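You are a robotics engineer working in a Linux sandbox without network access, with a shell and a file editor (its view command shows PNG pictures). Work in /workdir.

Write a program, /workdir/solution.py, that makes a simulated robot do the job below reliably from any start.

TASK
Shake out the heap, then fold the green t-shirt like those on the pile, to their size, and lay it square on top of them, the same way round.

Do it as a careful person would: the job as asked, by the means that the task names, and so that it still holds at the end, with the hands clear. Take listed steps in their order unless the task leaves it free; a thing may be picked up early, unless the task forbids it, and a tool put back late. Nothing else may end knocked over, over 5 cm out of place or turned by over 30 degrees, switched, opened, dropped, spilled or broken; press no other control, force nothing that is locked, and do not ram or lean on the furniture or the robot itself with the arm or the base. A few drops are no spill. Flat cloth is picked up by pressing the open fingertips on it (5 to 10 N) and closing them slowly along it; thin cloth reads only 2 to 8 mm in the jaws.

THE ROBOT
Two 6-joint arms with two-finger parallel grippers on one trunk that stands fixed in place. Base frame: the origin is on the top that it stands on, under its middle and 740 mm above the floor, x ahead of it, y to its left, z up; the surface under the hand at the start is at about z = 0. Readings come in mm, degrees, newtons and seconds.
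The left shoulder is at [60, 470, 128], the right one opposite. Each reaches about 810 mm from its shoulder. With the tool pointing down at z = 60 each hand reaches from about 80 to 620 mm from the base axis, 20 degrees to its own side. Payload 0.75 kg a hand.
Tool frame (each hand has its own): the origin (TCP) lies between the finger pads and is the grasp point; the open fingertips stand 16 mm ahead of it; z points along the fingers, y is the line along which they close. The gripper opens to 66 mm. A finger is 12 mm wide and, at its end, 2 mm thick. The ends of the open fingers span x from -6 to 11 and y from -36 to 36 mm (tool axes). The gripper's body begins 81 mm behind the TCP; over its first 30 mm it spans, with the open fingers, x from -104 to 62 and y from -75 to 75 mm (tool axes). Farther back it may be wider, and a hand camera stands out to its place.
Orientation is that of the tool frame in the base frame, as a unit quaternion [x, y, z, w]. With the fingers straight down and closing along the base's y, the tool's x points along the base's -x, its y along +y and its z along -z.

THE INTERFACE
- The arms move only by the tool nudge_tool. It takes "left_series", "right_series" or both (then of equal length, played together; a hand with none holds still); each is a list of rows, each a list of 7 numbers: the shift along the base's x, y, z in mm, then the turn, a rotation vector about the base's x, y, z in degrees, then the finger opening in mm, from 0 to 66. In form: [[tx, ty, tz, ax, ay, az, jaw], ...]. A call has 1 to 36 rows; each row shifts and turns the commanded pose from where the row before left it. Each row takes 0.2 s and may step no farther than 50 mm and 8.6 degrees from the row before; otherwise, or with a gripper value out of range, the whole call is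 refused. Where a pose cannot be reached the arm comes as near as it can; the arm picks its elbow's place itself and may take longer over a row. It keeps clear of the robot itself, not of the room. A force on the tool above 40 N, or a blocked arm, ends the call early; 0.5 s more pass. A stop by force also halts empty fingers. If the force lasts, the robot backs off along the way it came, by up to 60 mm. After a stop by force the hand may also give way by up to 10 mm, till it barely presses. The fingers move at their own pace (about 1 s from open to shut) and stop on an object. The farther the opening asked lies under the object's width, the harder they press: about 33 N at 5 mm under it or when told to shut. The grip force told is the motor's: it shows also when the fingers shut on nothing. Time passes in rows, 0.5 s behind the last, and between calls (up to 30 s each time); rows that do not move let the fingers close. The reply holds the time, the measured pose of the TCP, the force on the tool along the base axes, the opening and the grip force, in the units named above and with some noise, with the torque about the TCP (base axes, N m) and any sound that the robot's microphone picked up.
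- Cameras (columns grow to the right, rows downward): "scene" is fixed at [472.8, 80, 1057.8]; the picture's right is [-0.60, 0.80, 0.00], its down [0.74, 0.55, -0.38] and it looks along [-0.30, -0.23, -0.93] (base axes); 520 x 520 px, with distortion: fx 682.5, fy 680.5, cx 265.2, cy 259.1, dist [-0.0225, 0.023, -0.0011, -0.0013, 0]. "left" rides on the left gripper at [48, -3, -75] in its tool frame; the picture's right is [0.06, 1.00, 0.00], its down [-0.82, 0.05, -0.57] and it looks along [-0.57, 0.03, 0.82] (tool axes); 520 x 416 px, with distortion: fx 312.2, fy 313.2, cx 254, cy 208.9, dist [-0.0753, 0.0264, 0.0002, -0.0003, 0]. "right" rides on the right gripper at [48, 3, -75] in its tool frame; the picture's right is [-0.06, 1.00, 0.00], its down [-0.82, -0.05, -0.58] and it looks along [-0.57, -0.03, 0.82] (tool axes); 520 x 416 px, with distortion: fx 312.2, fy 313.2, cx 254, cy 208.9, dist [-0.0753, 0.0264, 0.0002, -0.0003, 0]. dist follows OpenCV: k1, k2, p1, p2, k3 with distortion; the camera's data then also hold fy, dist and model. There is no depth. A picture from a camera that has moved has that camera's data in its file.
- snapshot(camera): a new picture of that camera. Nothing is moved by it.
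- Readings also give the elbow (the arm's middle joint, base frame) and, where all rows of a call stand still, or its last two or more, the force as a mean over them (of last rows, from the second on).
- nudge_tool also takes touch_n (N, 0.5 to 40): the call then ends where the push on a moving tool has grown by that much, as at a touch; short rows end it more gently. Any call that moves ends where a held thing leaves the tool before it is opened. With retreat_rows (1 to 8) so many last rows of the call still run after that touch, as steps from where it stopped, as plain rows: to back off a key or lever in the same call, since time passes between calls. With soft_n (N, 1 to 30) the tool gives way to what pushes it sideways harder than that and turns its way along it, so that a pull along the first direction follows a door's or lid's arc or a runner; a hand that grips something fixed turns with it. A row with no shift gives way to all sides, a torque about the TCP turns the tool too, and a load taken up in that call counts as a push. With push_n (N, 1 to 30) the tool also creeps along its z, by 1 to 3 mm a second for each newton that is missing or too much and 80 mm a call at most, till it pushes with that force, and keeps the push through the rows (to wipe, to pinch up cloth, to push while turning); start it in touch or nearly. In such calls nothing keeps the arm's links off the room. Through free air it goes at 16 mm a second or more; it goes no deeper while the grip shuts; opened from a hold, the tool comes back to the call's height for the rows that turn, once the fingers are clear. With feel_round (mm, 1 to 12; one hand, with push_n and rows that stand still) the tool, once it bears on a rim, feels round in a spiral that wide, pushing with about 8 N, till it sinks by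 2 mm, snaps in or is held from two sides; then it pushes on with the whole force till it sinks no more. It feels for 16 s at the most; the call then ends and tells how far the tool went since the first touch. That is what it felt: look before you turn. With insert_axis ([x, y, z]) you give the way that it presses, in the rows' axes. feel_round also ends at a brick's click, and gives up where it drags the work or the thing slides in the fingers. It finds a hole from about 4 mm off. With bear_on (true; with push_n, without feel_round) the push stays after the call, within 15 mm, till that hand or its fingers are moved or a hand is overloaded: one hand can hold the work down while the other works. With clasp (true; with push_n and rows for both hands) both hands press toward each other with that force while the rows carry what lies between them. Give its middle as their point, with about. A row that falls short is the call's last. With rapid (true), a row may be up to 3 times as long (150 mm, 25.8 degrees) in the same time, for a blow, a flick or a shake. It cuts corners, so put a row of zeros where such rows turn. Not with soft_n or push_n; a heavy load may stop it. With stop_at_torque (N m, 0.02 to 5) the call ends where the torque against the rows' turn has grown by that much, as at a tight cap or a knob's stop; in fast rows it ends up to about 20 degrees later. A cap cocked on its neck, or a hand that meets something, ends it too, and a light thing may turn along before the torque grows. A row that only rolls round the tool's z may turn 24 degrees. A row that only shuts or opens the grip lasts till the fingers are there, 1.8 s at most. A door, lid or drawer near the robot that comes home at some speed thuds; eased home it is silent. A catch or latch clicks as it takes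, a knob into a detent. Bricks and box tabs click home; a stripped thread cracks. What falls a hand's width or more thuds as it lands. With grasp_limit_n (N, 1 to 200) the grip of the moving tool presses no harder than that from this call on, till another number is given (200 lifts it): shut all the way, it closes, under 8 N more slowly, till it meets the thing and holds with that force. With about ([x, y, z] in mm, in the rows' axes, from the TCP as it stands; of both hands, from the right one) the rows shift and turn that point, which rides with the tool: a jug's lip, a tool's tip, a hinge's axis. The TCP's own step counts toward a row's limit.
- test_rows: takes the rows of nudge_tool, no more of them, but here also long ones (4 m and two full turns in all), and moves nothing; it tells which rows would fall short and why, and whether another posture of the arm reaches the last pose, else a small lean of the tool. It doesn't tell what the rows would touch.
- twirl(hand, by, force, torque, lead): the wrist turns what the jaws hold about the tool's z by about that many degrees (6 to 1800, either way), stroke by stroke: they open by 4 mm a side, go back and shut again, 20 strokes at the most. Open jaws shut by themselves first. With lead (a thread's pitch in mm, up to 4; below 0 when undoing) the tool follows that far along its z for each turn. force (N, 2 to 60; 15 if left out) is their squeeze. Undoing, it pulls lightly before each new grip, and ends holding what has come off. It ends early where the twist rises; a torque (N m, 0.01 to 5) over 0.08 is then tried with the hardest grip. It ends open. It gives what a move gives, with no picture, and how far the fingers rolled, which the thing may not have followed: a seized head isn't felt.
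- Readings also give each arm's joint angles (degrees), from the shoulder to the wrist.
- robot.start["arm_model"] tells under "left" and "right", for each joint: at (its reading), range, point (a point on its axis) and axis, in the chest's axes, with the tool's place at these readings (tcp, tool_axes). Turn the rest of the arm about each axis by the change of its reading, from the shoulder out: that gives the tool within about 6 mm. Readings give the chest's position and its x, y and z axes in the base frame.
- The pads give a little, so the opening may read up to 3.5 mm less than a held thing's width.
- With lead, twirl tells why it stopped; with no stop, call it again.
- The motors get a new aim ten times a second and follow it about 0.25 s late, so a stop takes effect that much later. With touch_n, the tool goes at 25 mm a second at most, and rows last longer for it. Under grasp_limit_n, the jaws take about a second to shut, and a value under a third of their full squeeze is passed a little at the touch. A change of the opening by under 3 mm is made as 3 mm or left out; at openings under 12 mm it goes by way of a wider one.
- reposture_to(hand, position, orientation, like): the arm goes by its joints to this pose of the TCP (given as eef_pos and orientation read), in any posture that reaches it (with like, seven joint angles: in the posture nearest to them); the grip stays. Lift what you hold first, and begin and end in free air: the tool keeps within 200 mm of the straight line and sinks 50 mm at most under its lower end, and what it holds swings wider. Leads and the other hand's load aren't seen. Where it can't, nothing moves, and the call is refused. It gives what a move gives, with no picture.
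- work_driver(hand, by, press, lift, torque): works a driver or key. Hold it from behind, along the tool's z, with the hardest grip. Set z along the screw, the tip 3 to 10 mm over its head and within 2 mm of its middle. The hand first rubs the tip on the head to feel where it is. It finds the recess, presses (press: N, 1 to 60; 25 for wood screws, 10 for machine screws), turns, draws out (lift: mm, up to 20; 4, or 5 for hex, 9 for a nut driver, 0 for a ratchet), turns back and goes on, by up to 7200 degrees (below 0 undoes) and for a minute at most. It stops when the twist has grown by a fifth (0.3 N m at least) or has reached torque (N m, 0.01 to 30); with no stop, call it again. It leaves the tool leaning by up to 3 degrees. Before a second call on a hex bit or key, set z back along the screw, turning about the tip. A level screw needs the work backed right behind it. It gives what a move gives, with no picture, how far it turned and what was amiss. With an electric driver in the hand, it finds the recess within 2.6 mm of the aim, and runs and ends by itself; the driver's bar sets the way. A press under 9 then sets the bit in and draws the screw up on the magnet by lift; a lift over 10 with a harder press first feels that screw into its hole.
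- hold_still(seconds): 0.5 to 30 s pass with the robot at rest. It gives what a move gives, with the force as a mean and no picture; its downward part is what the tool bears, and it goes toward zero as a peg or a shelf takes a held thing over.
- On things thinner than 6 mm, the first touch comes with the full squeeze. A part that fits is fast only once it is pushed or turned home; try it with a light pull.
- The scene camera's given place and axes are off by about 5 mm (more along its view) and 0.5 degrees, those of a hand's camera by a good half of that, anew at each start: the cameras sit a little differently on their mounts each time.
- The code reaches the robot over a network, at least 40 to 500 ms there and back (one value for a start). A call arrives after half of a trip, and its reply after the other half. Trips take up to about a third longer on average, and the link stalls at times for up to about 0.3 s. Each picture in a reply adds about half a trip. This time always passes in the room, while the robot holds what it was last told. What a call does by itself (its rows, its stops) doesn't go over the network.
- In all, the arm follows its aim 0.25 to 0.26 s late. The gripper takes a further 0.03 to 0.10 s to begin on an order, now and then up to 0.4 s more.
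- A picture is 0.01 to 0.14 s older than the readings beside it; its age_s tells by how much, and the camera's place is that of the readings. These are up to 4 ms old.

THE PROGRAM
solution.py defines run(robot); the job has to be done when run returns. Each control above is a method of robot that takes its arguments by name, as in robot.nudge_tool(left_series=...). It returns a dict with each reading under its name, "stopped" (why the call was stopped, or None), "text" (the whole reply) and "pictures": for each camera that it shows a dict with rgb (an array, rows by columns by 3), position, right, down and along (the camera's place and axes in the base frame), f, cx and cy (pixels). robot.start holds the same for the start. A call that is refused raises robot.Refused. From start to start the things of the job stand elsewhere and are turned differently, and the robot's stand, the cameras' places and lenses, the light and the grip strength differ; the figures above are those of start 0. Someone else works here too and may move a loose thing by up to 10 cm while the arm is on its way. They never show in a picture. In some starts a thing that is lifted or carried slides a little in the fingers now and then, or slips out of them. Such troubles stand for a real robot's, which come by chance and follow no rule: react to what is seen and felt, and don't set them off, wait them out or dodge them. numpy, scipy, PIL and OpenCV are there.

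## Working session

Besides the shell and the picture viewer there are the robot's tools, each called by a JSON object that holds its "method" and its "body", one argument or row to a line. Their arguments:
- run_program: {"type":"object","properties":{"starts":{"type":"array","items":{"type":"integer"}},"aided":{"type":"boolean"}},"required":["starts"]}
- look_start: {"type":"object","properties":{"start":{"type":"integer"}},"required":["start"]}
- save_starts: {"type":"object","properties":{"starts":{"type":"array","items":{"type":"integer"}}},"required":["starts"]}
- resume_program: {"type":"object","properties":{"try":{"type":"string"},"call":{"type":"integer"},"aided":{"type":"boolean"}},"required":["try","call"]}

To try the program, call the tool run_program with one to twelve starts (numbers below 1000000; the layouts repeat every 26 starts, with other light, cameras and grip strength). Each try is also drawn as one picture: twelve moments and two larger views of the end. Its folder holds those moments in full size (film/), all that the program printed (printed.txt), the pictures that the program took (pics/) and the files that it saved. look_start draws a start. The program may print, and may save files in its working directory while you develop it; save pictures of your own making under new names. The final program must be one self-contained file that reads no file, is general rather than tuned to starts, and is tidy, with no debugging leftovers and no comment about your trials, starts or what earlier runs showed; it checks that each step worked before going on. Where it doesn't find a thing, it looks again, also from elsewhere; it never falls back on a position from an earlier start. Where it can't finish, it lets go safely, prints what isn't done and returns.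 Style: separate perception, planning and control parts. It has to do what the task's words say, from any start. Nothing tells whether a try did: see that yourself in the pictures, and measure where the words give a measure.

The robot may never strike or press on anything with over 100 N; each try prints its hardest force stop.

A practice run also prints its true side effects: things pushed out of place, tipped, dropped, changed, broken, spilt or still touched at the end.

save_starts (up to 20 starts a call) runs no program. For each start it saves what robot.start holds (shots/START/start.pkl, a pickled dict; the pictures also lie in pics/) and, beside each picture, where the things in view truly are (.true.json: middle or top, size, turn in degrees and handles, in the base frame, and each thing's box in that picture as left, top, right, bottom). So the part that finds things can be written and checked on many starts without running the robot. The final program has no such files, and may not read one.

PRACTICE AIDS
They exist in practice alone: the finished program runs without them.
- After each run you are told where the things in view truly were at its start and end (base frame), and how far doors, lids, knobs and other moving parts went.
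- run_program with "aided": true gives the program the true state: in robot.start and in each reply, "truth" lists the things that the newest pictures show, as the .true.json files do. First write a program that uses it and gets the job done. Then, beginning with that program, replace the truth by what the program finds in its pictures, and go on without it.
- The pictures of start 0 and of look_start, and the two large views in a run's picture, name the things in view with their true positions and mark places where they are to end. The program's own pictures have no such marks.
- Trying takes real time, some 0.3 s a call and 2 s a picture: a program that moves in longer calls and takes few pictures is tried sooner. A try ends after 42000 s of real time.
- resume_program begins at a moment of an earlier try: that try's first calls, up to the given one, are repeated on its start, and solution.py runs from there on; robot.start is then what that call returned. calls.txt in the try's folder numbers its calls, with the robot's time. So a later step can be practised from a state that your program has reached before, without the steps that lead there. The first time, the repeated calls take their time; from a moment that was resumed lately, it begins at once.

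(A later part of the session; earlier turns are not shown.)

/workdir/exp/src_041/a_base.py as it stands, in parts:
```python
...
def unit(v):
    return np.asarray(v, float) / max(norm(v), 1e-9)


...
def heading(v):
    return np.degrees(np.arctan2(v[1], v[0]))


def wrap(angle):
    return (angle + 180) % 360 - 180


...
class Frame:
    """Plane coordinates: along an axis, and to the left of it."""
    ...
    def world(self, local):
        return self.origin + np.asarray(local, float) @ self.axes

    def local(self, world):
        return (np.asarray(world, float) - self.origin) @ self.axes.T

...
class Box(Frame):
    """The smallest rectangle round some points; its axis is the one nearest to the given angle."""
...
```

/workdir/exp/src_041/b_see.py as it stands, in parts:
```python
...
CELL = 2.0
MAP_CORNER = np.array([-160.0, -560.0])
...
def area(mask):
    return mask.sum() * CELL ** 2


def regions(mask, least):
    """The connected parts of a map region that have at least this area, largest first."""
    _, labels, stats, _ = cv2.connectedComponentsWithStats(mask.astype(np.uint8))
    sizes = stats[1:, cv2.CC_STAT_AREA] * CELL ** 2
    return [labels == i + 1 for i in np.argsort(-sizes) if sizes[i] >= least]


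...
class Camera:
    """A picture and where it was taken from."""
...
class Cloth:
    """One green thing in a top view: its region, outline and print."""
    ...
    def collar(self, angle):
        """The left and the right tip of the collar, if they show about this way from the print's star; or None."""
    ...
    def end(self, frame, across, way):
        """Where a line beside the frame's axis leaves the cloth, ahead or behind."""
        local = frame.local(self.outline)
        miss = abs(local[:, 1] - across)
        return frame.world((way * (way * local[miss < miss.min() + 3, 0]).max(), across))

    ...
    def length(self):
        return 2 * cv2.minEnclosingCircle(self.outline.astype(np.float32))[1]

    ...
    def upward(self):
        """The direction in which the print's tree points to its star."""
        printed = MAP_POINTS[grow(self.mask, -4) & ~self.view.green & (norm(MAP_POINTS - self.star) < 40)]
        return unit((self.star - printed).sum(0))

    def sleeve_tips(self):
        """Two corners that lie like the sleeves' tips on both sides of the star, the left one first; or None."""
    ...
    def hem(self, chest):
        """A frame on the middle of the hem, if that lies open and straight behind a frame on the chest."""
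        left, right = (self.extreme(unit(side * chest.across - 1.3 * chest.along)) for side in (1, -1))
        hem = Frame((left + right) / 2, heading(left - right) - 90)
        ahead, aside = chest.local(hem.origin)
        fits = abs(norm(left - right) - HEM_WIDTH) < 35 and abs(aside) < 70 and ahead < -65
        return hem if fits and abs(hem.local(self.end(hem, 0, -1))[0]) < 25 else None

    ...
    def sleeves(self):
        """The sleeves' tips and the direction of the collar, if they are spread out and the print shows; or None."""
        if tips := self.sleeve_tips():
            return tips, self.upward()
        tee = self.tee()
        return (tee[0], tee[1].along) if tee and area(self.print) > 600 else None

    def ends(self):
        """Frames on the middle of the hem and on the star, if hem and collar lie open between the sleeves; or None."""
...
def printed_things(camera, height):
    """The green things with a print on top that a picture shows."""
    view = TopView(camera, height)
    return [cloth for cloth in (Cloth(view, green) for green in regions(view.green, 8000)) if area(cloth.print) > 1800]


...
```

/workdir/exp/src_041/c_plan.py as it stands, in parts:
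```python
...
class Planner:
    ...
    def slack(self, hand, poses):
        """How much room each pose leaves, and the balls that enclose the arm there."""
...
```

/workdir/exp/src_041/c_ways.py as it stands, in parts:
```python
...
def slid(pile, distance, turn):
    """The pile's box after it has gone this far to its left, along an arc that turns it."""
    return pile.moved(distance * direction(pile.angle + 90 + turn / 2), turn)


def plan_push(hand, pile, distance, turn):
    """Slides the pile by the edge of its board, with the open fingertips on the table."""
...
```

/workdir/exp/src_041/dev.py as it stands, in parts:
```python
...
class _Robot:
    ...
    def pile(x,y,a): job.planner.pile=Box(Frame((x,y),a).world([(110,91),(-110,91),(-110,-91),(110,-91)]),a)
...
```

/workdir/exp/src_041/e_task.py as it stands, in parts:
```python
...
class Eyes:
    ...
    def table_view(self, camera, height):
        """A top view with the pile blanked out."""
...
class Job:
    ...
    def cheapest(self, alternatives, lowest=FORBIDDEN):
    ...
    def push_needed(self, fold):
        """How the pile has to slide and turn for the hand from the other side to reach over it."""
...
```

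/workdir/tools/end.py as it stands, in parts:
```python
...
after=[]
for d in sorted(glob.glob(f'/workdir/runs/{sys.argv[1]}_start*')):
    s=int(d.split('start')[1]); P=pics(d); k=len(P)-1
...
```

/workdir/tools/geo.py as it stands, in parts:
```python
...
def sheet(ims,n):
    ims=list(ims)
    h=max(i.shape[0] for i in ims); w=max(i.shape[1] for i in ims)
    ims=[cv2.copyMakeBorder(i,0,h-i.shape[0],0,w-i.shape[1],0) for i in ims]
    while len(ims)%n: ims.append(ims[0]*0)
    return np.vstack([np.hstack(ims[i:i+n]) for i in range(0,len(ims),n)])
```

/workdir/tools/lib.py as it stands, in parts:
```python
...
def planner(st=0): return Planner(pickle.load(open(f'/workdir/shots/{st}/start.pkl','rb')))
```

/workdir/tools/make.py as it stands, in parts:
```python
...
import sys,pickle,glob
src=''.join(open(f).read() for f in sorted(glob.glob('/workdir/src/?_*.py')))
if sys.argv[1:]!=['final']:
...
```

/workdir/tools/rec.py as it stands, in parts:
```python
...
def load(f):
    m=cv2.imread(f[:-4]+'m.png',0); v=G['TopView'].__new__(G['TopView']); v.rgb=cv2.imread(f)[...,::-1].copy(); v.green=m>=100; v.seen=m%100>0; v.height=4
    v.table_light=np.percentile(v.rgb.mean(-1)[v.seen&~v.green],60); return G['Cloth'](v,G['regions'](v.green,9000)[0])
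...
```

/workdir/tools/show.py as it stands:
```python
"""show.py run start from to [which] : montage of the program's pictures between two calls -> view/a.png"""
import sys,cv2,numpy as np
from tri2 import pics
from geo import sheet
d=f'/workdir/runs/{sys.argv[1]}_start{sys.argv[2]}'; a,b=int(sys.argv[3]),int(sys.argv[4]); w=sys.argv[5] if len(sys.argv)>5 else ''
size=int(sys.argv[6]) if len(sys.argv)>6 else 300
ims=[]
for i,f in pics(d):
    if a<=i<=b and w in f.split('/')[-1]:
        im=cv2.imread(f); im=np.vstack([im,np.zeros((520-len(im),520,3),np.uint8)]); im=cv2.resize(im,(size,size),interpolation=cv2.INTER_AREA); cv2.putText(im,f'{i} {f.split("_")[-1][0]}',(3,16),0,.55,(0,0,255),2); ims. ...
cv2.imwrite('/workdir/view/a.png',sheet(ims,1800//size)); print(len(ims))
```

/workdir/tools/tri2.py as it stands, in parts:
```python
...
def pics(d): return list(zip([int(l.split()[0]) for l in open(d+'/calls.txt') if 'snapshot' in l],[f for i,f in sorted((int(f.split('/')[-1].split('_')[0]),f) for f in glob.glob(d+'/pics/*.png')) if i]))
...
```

```bash
cd /workdir/tools; export OMP_NUM_THREADS=1; cat > looks.py <<'E'
"""scene looks of final builds as Cloth objects"""
import glob,json,pickle,cv2,numpy as np,sys
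G={}; exec(''.join(open(f).read() for f in sorted(glob.glob('/workdir/src/?_*.py'))),G); globals().update({k:v for k,v in G.items() if k[0]!='_'})
from tri2 import pics
from geo import sheet
def cam(f):
    j=json.load(open(f[:-4]+'.json')); j['rgb']=cv2.imread(f)[...,::-1].copy(); return Camera(j,'scene' not in f)
class R: start=pickle.load(open('/workdir/shots/0/start.pkl','rb'))
job=Job(R)
def looks(d,only=None):
    job.planner.pile=None
    for n,f in pics(d):
        if 'scene' not in f or only and n not in only and job.planner.pile is not None: continue
        c=cam(f); T=[t for t in printed_things(c,50) if t.length()<310 and t.star is not None and abs(t.centre[1])>150]
        if T: job.planner.pile=Box(T[0].outline,heading(T[0].upward()))
        if job.planner.pile is None or only and n not in only: continue
        v=job.eyes.table_view(c,4); r=regions(v.green,9000); yield n,Cloth(v,r[0]) if r else None
def crop(sh,text,k=1,marks=()):
    im=sh.view.rgb[...,::-1].copy()
    for m in marks: cv2.circle(im,np.round((m-MAP_CORNER)/CELL).astype(int).tolist(),3,(0,0,255),-1)
    c=(sh.centre-MAP_CORNER)/CELL; im=cv2.getRectSubPix(im,(220,290),tuple(map(float,c)))[::-1,::-1].transpose(1,0,2); im=cv2.resize(cv2.convertScaleAbs(im,alpha=1.5),None,fx=k,fy=k,interpolation=cv2.INTER_CUBIC); cv2.putText(im,text,(3,15),0,.5,(0,0,255),1); return im
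E
cat > _c.py <<'E'
from looks import *
ims=[]
for s,N in((425342,(28,511,553,569,608,647,686,726)),(451265,(28,44,60,76,93,109,250))):
    for n,sh in looks(f'/workdir/runs/041_start{s}',N):
        tips=sh.sleeve_tips(); o=''
        if tips:
            across=unit(tips[0]-tips[1]); chest=Frame(sh.star,heading(sh.upward()-across*(across@sh.upward()))); hem,col=sh.hem(chest),sh.collar(chest.angle)
            o=f"hem {hem and round(chest.local(hem.origin)[0])} col {col and chest.local(col)[:,0].round()} sh {[round(chest.local(sh.end(chest,a,1))[0]) for a in(140,95,-95,-140)]}"
        print(s,n,bool(sh.ends()),o); ims.append(crop(sh,f'{s} {n} {bool(sh.ends())}',1.5))
cv2.imwrite('/workdir/view/a.png',sheet(ims,4))
E
python3 _c.py
```

```text
425342 28 True hem -137 col [59. 63.] sh [28, 43, 43, 34]
425342 511 True hem -137 col [81. 83.] sh [64, 68, 63, 61]
425342 553 False hem -96 col None sh [90, 94, 102, 98]
425342 569 True hem -157 col [82. 83.] sh [59, 62, 59, 56]
425342 608 True hem -146 col [83. 82.] sh [59, 66, 67, 62]
425342 647 True hem -157 col [81. 84.] sh [54, 62, 61, 57]
425342 686 True hem -154 col [79. 84.] sh [54, 59, 60, 53]
425342 726 True hem -137 col [86. 87.] sh [69, 71, 72, 69]
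451265 28 False hem None col [86. 76.] sh [62, 67, 57, 47]
451265 44 False hem -99 col [87. 90.] sh [80, 82, 79, 77]
451265 60 False hem -130 col [77. 90.] sh [67, 72, 80, 77]
451265 76 False hem -119 col [81. 86.] sh [78, 79, 79, 74]
451265 93 False hem -121 col [83. 84.] sh [74, 77, 82, 79]
451265 109 False hem -109 col [89. 90.] sh [81, 85, 89, 87]
451265 250 True hem -191 col [71. 78.] sh [21, 48, 53, 35]
```

View /workdir/view/a.png

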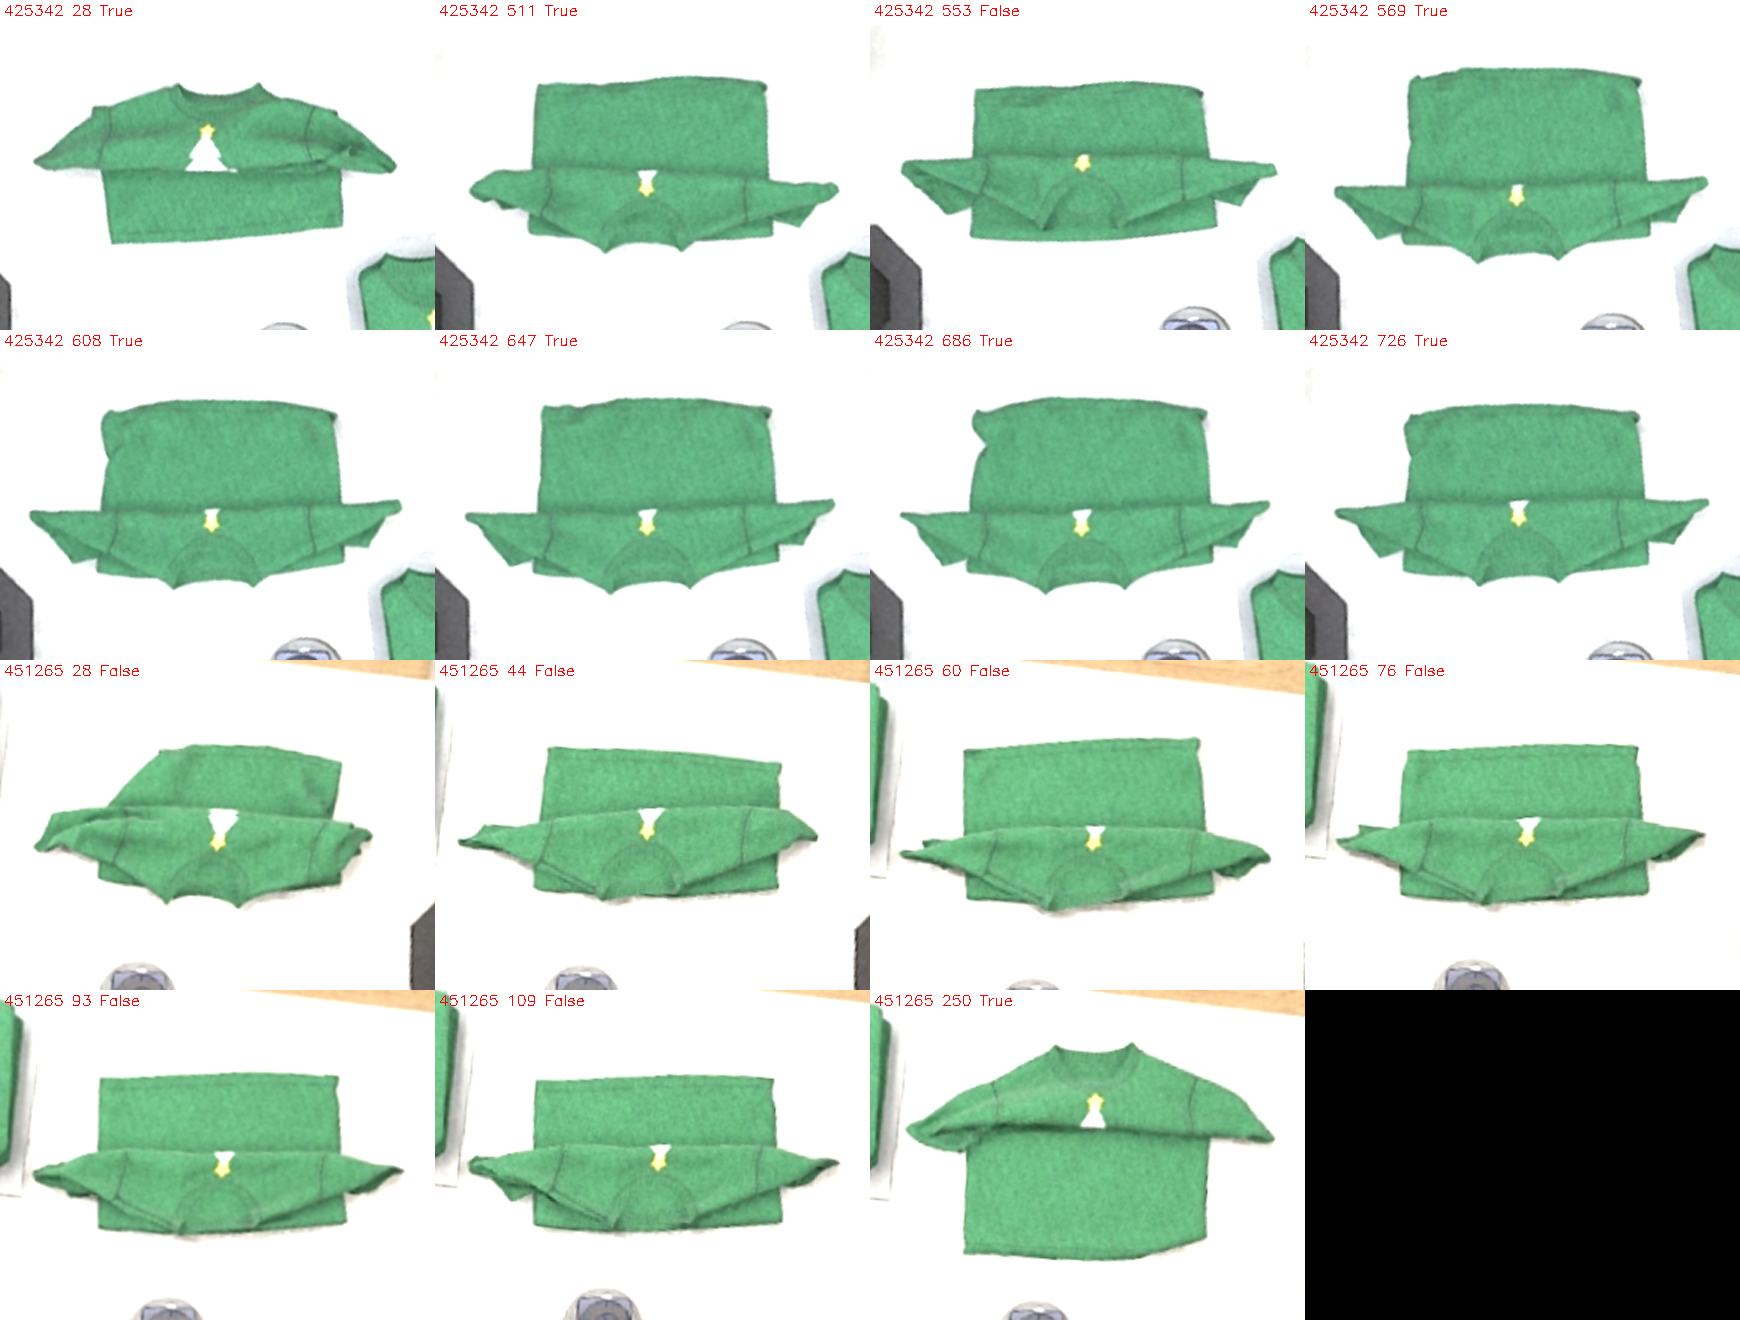

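```bash
cd /workdir/tools; export OMP_NUM_THREADS=1; cat > _c.py <<'E'
from looks import *
import sys
out=[]
for d in sorted(glob.glob(f'/workdir/runs/{sys.argv[1]}_start*')):
    o=[]
    for n,sh in looks(d):
        if sh is None: o.append('|PILE|'); continue
        tips=sh.sleeve_tips()
        if tips:
            across=unit(tips[0]-tips[1]); chest=Frame(sh.star,heading(sh.upward()-across*(across@sh.upward()))); hem,col=sh.hem(chest),sh.collar(chest.angle)
            f=np.mean([chest.local(sh.end(chest,a,1))[0] for a in(145,-145)])
            o.append(f"[{'^' if chest.along[0]>0 else 'v'}{'OK' if sh.ends() else ''} h{hem and round(-chest.local(hem.origin)[0])} c{col and round(chest.local(col)[:,0].mean())} f{f:.0f}]".replace('None','-'))
        else: o.append('T' if sh.sleeves() else 's' if sh.star is not None and area(sh.print)>3000 and sh.upward()[1]<-.8 else '.')
    print(d[-15:-12],d[-6:],''.join(o[3:]),flush=True)
E
(python3 _c.py '03[789]' > /tmp/o1 &  python3 _c.py '04[01]' > /tmp/o2; wait); cat /tmp/o1 /tmp/o2
```

```text
037 202301 [^OK h122 c68 f40]Tss|PILE|.....
037 205402 
037 227791 [v h167 c53 f19]...|PILE|
037 228577 [vOK h161 c70 f25]Tssss|PILE|
037 238365 [vOK h163 c77 f30]sss|PILE|
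037 246870 
037 251530 [vOK h161 c78 f34]sssss|PILE||PILE||PILE|....
037 263030 [vOK h141 c69 f37]sssss|PILE|
037 267073 [^OK h206 c69 f22]sss|PILE|.....[v h- c83 f37][v h- c83 f37]
037 280496 [^OK h134 c69 f38]sss|PILE|
037 280793 [^ h- c67 f40][^OK h136 c80 f53]Tss|PILE|......
037 297938 [vOK h141 c63 f29]sssss|PILE|
038 304766 
038 327029 [^ h181 c- f1][^OK h148 c69 f38]sss|PILE|
038 331952 ......|PILE|..[^ h- c87 f45]....|PILE||PILE|
038 333845 [vOK h159 c80 f34]sss|PILE|
038 339276 [vOK h127 c73 f38]sss|PILE|
038 340721 [v h- c76 f49][vOK h156 c83 f37]sss|PILE|.......[^ h- c- f157][^ h- c- f157]
038 347121 [^OK h147 c59 f26]ssss.........
038 348615 [^OK h130 c65 f38]sss|PILE|...[v h- c72 f28][vOK h192 c68 f29]s
038 356095 [v h- c78 f41][vOK h184 c82 f35]sssss|PILE|....[^ h- c-12 f260][^OK h169 c73 f37]s
038 356707 [vOK h143 c66 f49]sssss.
038 383682 
038 384611 [^OK h144 c57 f25]sss|PILE|...[v h- c78 f31][vOK h142 c86 f50][v h- c- f45][vOK h132 c86 f68][v h145 c- f51][v h145 c- f51]
039 303553 
039 303704 [vOK h171 c75 f31]sss|PILE|
039 326386 [^OK h149 c59 f26]sss|PILE|
039 337471 [vOK h161 c60 f26]sss|PILE|
039 338463 [^OK h129 c61 f41]sss|PILE|
039 350287 [^OK h150 c62 f34]sss|PILE|
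039 351933 [vOK h117 c72 f43]sss|PILE|
039 359173 [vOK h147 c78 f36]sss|PILE|
039 372434 [vOK h144 c77 f40]sssss|PILE|
039 377870 [vOK h143 c67 f42]sss|PILE|
039 384846 
039 389845 [^OK h199 c74 f23]sss|PILE|
040 400753 [^OK h193 c65 f20]sss
040 402097 [^ h- c67 f31][^OK h136 c77 f50]sss
040 407798 [vOK h122 c79 f46]sssss|PILE|...[^ h- c84 f62][^OK h172 c73 f51]sss
040 423249 [^OK h132 c63 f35]ssss
040 433556 
040 437365 [^OK h143 c60 f28]sss|PILE|...[v h- c81 f37][vOK h179 c80 f36][v h- c- f34][vOK h140 c84 f64]...[^ h- c76 f22][^OK h128 c57 f48]sss
040 437444 [vOK h182 c69 f23]sssss
040 441036 [vOK h148 c62 f28]sss
040 484104 [vOK h128 c78 f41]sssss|PILE|..[^ h- c- f-9][v h- c- f74][vOK h157 c68 f49]sss|PILE|..[v h- c- f34][vOK h142 c84 f66]sss
040 485095 
040 489605 [v h- c75 f50][vOK h143 c84 f49]sssss
040 493926 [vOK h142 c62 f34]sssss
041 402782 [vOK h151 c64 f32]sssss|PILE|..[v h- c88 f52][v h116 c- f91]..[v h- c84 f36][vOK h120 c84 f41]Tss|PILE|..[^ h- c87 f42][^OK h148 c77 f35]ss
041 422892 [v h- c71 f48][vOK h138 c84 f43]sss
041 425342 [^OK h137 c61 f31]sss|PILE|.s..................s....[v h- c72 f30][vOK h137 c82 f62][v h- c73 f52][v h- c- f50][v h96 c- f93][vOK h157 c83 f57][v h- c- f64][vOK h146 c82 f60][v h- c- f59][vOK h157 c83 f56][v h164 c- f50][vOK h154 c82 f53][v h- c82 f47][vOK h137 c87 f69]Tss
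041 438885 [vOK h151 c76 f30]sss|PILE|......[v h- c76 f28][vOK h137 c70 f36]sss
041 451265 [v h- c81 f53][v h99 c88 f78][v h130 c83 f72][v h119 c84 f75][v h121 c83 f77][v h109 c89 f83].......[^ h- c75 f27][^OK h191 c74 f27]sss|PILE|................[vOK h242 c82 f37]
041 459911 [vOK h140 c74 f37]sss|PILE|..[v h- c- f53][v h- c90 f57][^ h- c35 f30]..[v h- c- f57][v h- c85 f52][v h- c84 f49][vOK h142 c86 f59]sss
041 462874 [vOK h164 c76 f33]Tssssss|PILE|..[^ h- c81 f37][^OK h190 c80 f37]Tss
041 464221 [vOK h113 c76 f43]sss
041 469433 [vOK h122 c82 f48]sssss
041 483444 
041 491791 [^OK h169 c76 f34]sss|PILE|..[v h- c83 f37][vOK h206 c81 f32][v h193 c- f41][vOK h146 c83 f59][v h163 c- f44][vOK h189 c81 f35]sss|PILE|.......[^ h- c71 f27][^ h204 c- f9][^OK h215 c72 f25]ssss|PILE|...[v h- c78 f34][vOK h208 c58 f24]sss
041 492971 
```

```bash
cd /workdir/tools; export OMP_NUM_THREADS=1; python3 show.py 041 451265 560 600 '' 440; ls ../runs/041_start451265/film; ls ../runs/041_start451265/pics | tail -12; sed -n 560,582p ../runs/041_start451265/calls.txt | tr '\n' ';'
```

```text
9
00_0s.png
01_65s.png
02_149s.png
03_228s.png
04_400s.png
05_548s.png
06_664s.png
07_841s.png
08_1046s.png
09_1152s.png
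10_1250s.png
11_1377s.png
606_right.json
606_right.png
618_scene.json
618_scene.png
620_right.json
620_right.png
622_right.json
622_right.png
625_left.json
625_left.png
626_right.json
626_right.png
560 1287.6 s nudge_tool;561 1287.8 s snapshot;562 1293.5 s nudge_tool;563 1293.7 s snapshot;564 1303.0 s nudge_tool;565 1304.4 s nudge_tool;566 1304.6 s snapshot;567 1305.0 s snapshot;568 1306.5 s nudge_tool;569 1307.4 s nudge_tool;570 1308.5 s nudge_tool;571 1309.6 s nudge_tool;572 1311.4 s nudge_tool;573 1314.9 s nudge_tool;574 1316.6 s nudge_tool;575 1321.5 s nudge_tool;576 1323.5 s nudge_tool;577 1325.2 s nudge_tool;578 1328.4 s nudge_tool;579 1328.6 s snapshot;580 1334.5 s nudge_tool;581 1334.7 s snapshot;582 1337.6 s nudge_tool;
```

View /workdir/view/a.png

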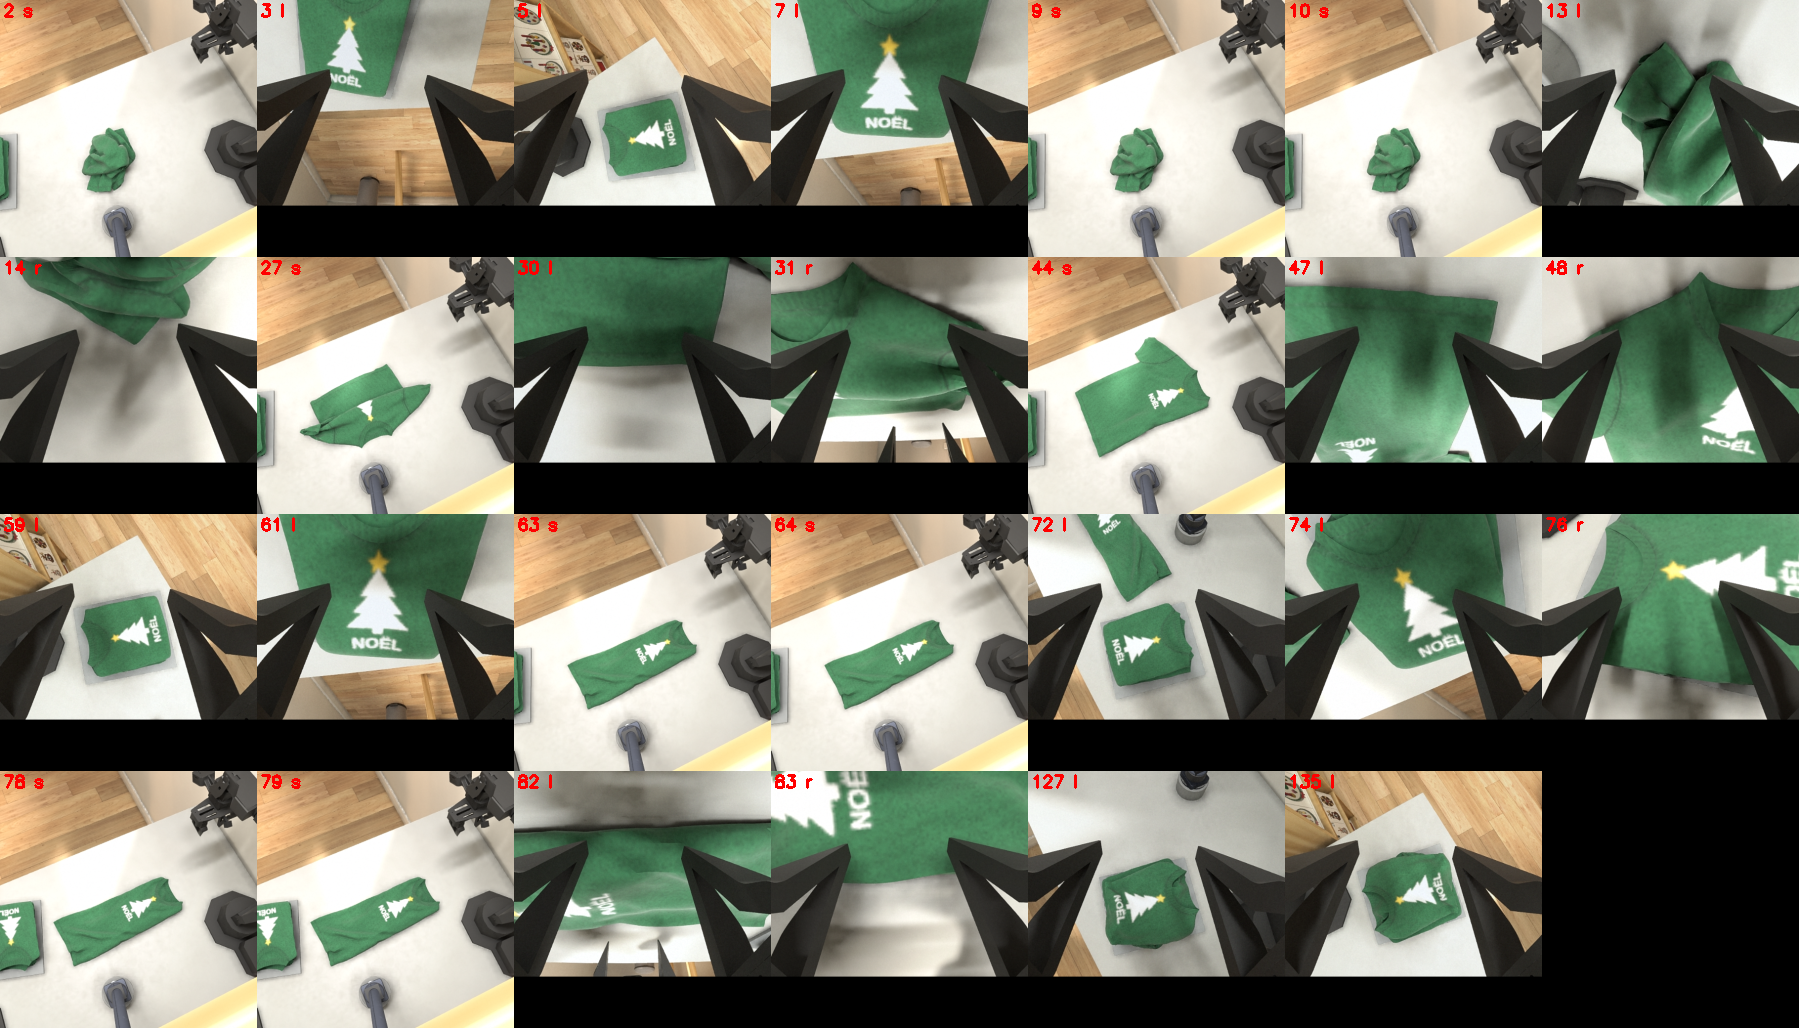

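```bash
cd /workdir/tools; export OMP_NUM_THREADS=1; python3 show.py 041 492971 0 600 '' 257
```

```text
27
```

View /workdir/view/a.png

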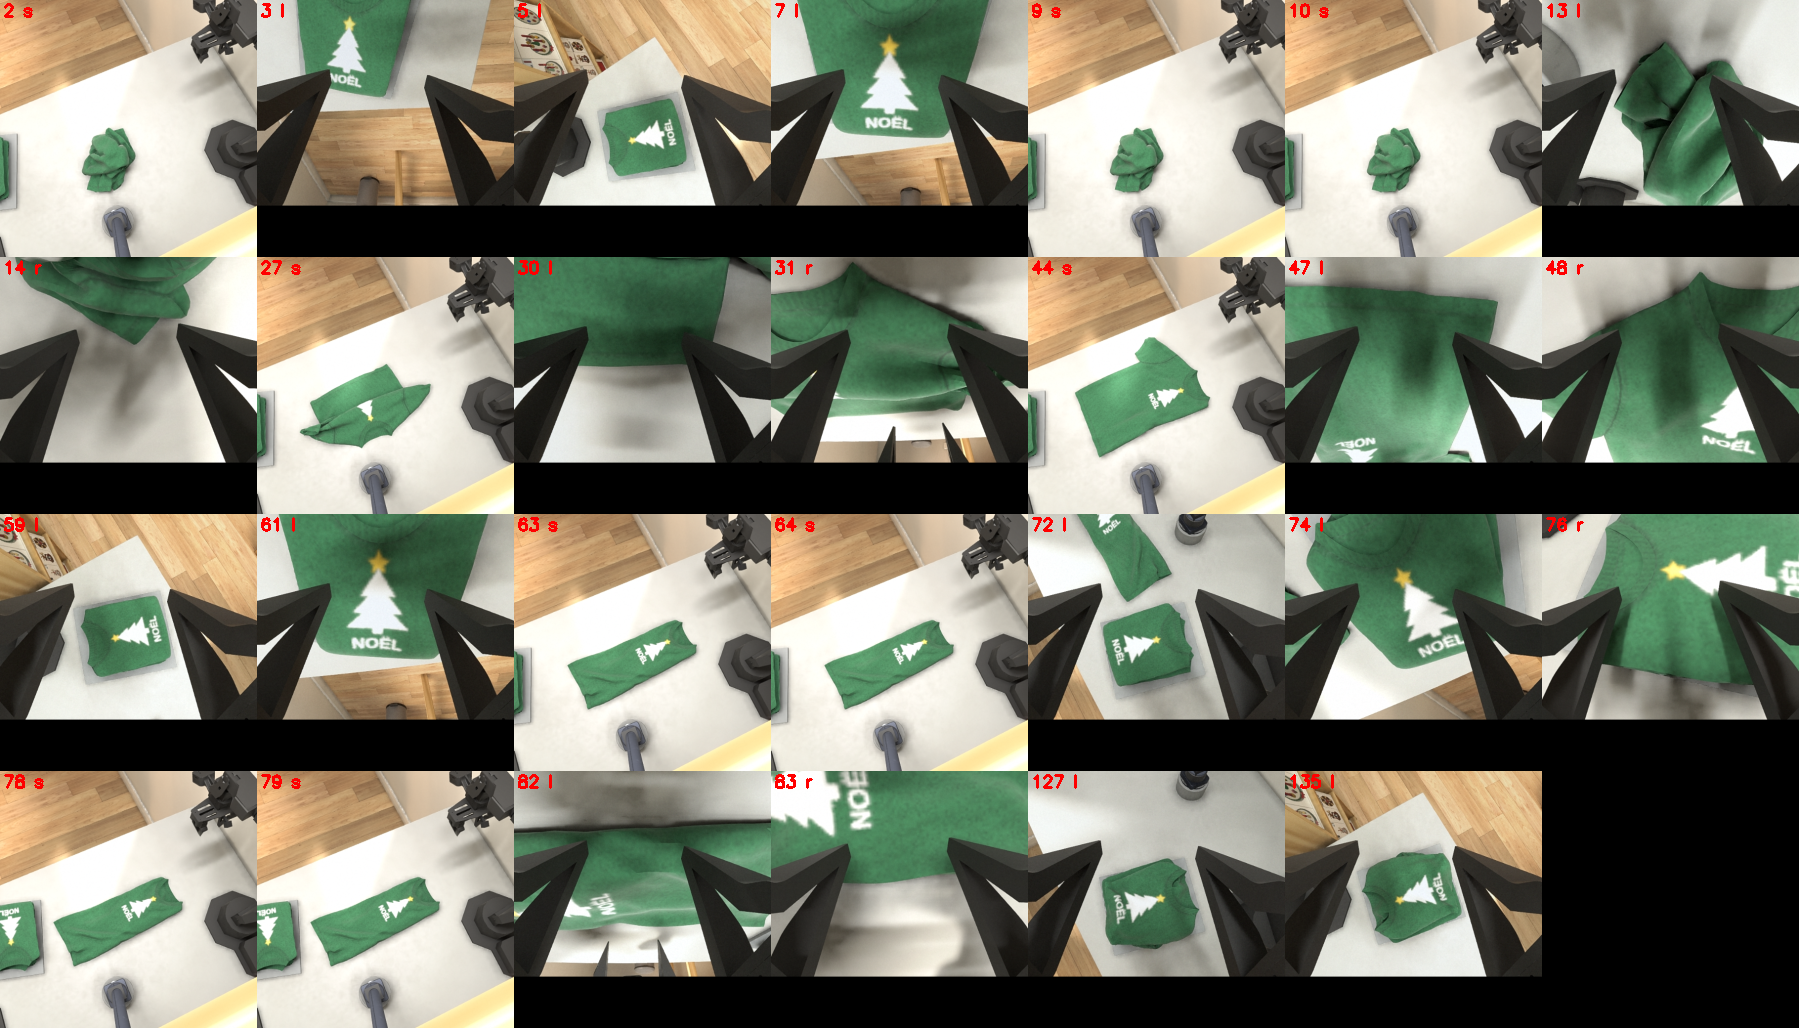

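```bash
cd /workdir/tools; export OMP_NUM_THREADS=1; cat > _c.py <<'E'
from looks import *
np.set_printoptions(suppress=True,linewidth=170)
P=dict(pics('/workdir/runs/041_start492971')); ims=[]
for n in(59,72,127,135):
    im=cv2.imread(P[n]); ims.append(cv2.resize(im[130:400,120:390],None,fx=1.7,fy=1.7,interpolation=cv2.INTER_CUBIC))
for f in sorted(glob.glob('/workdir/runs/041_start492971/film/*'))[6:10]:
    im=cv2.imread(f); print(f[-10:],im.shape); ims.append(cv2.resize(im,ims[0].shape[:2]))
cv2.imwrite('/workdir/view/a.png',sheet(ims,4))
for L in (11,3,4,0,6,10,13,14,16,18,20,22,25):
    T=[t for k in range(L,46,26) for c in('scene','left') for t in json.load(open(f'/workdir/shots/{k}/pics/000_{c}.true.json'))['things']]
    t=[t for t in T if t['name'].startswith('folded') and t['centre'][2]>30][0]; b=[t for t in T if 'board' in t['name']][0]
    a=t['yaw']+90; pile=Box(Frame(t['centre'][:2],a).world([(110,91),(-110,91),(-110,-91),(110,-91)]),a)
    job.planner.pile=pile; fold=Frame((230,-90),90),np.array([55,-55]); d,turn=job.push_needed(fold); print(L,pile.origin,round(a),'push',d,round(turn),b.get('size'),flush=True)
    if L==11: print(b)
    job.planner.pile=None
    if d:
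      for p,dd,tt in((pile,d,turn),(slid(pile,d-22*np.sign(d),turn),-d+22*np.sign(d),-turn)):
        w=job.cheapest(plan_push('left',p,dd,tt))[0]['left']; print('   ',np.c_[w[:,:2],wrap(w[:,3:]),job.planner.slack('left',w)[0]].round()[[2,4,6]].astype(int).tolist())
    if L==0: break
E
python3 _c.py; sed -n 64,72p ../runs/041_start492971/calls.txt | tr '\n' ';'; grep -h -A8 "STEP push_pile" ../runs/037_start228577/log.txt | cut -c1-200
```

```text
6_124s.png (400, 640, 3)
7_140s.png (400, 640, 3)
8_176s.png (400, 640, 3)
9_192s.png (400, 640, 3)
11 [329. 367.] 165 push 90.0 0 [220.0, 260.0, 8.0]
{'name': 'pile board', 'centre': [323.0, 364.0, 4.0], 'size': [220.0, 260.0, 8.0], 'yaw': 74.0, 'tilt': 0, 'foot_top_z': [0.0, 8.0], 'box': [-3, 311, 76, 493]}
    [[367, 507, -105, 0, -22, 19], [351, 449, -105, 0, -22, 59], [335, 391, -105, 0, -22, 60]]
    [[274, 161, -105, 0, -22, 60], [287, 212, -105, 0, -22, 60], [299, 256, -105, 0, -22, 60]]
3 [341. 308.] 188 push 45.0 -14 [220.0, 260.0, 8.0]
    [[365, 458, -82, 0, 0, 27], [380, 411, -86, 0, 0, 49], [397, 373, -96, 0, 0, 63]]
    [[387, 135, -96, 0, -22, 60], [400, 177, -91, 0, -22, 60], [416, 202, -82, 0, -22, 54]]
4 [312. 275.] 199 push 30.0 -9 [220.0, 260.0, 8.0]
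    [[307, 427, -71, 0, 11, 31], [326, 388, -74, 0, 11, 38], [343, 367, -80, 0, 11, 46]]
    [[398, 135, -80, 0, -22, 47], [398, 171, -77, 0, -22, 60], [406, 186, -71, 0, -22, 59]]
0 [375. 288.] 190 push 45.0 -14 [220.0, 260.0, 8.0]
    [[393, 438, -80, 0, 11, 23], [410, 392, -84, 0, 11, 43], [429, 355, -93, 0, 11, 46]]
    [[427, 117, -93, 0, -11, 50], [438, 159, -89, 0, -11, 37], [454, 185, -80, 0, -11, 19]]
64 139.9 s snapshot;65 148.1 s nudge_tool;66 149.6 s nudge_tool;67 151.1 s nudge_tool;68 152.4 s nudge_tool;69 157.3 s nudge_tool;70 159.0 s nudge_tool;71 165.6 s nudge_tool;72 165.9 s snapshot;STEP push_pile
PLAN_PUSH ([335, 368], 165.5, [219, 180]) 105 0
  plan cost 28.6 cpu 0.4 ('l', [371, 508, -104, 0, -22], [344, 401, -104, 0, -22])
settle #73 t151.0 w1150 | l [369,506,9] c[371,505,9,-104,0,-22] F[2,0,2] w49.6
press #75 t153.0 w1154 | l [370,506,4] c[371,505,9,-104,0,-22] F[-4,-4,14] w48.8
PILE #79 ([307, 280], 165.4, [218, 189], 'star', [24, 4], 2) true None
     star left [285, 271] [-45, 0, 0]
     star right [278, 267] [240, 0, -55]
PILE close [306, 268] 165.4 true None
--
STEP push_pile
PLAN_PUSH ([306, 268], 165.4, [218, 189]) -105 0
  plan cost 1.1 cpu 0.3 ('l', [268, 124, -105, 0, -22], [296, 230, -104, 0, -22])
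settle #127 t249.6 w2017 | l [268,123,7] c[268,122,9,-105,0,-22] F[0,0,3] w49.9
press #128 t250.6 w2018 | l [268,123,3] c[268,122,9,-105,0,-22] F[1,-2,7] w49.6
TOP #132 pile None
     seen over [-2, 18] [6, 7] fill 0.90 star [37, 14]
END #134 pile None
```

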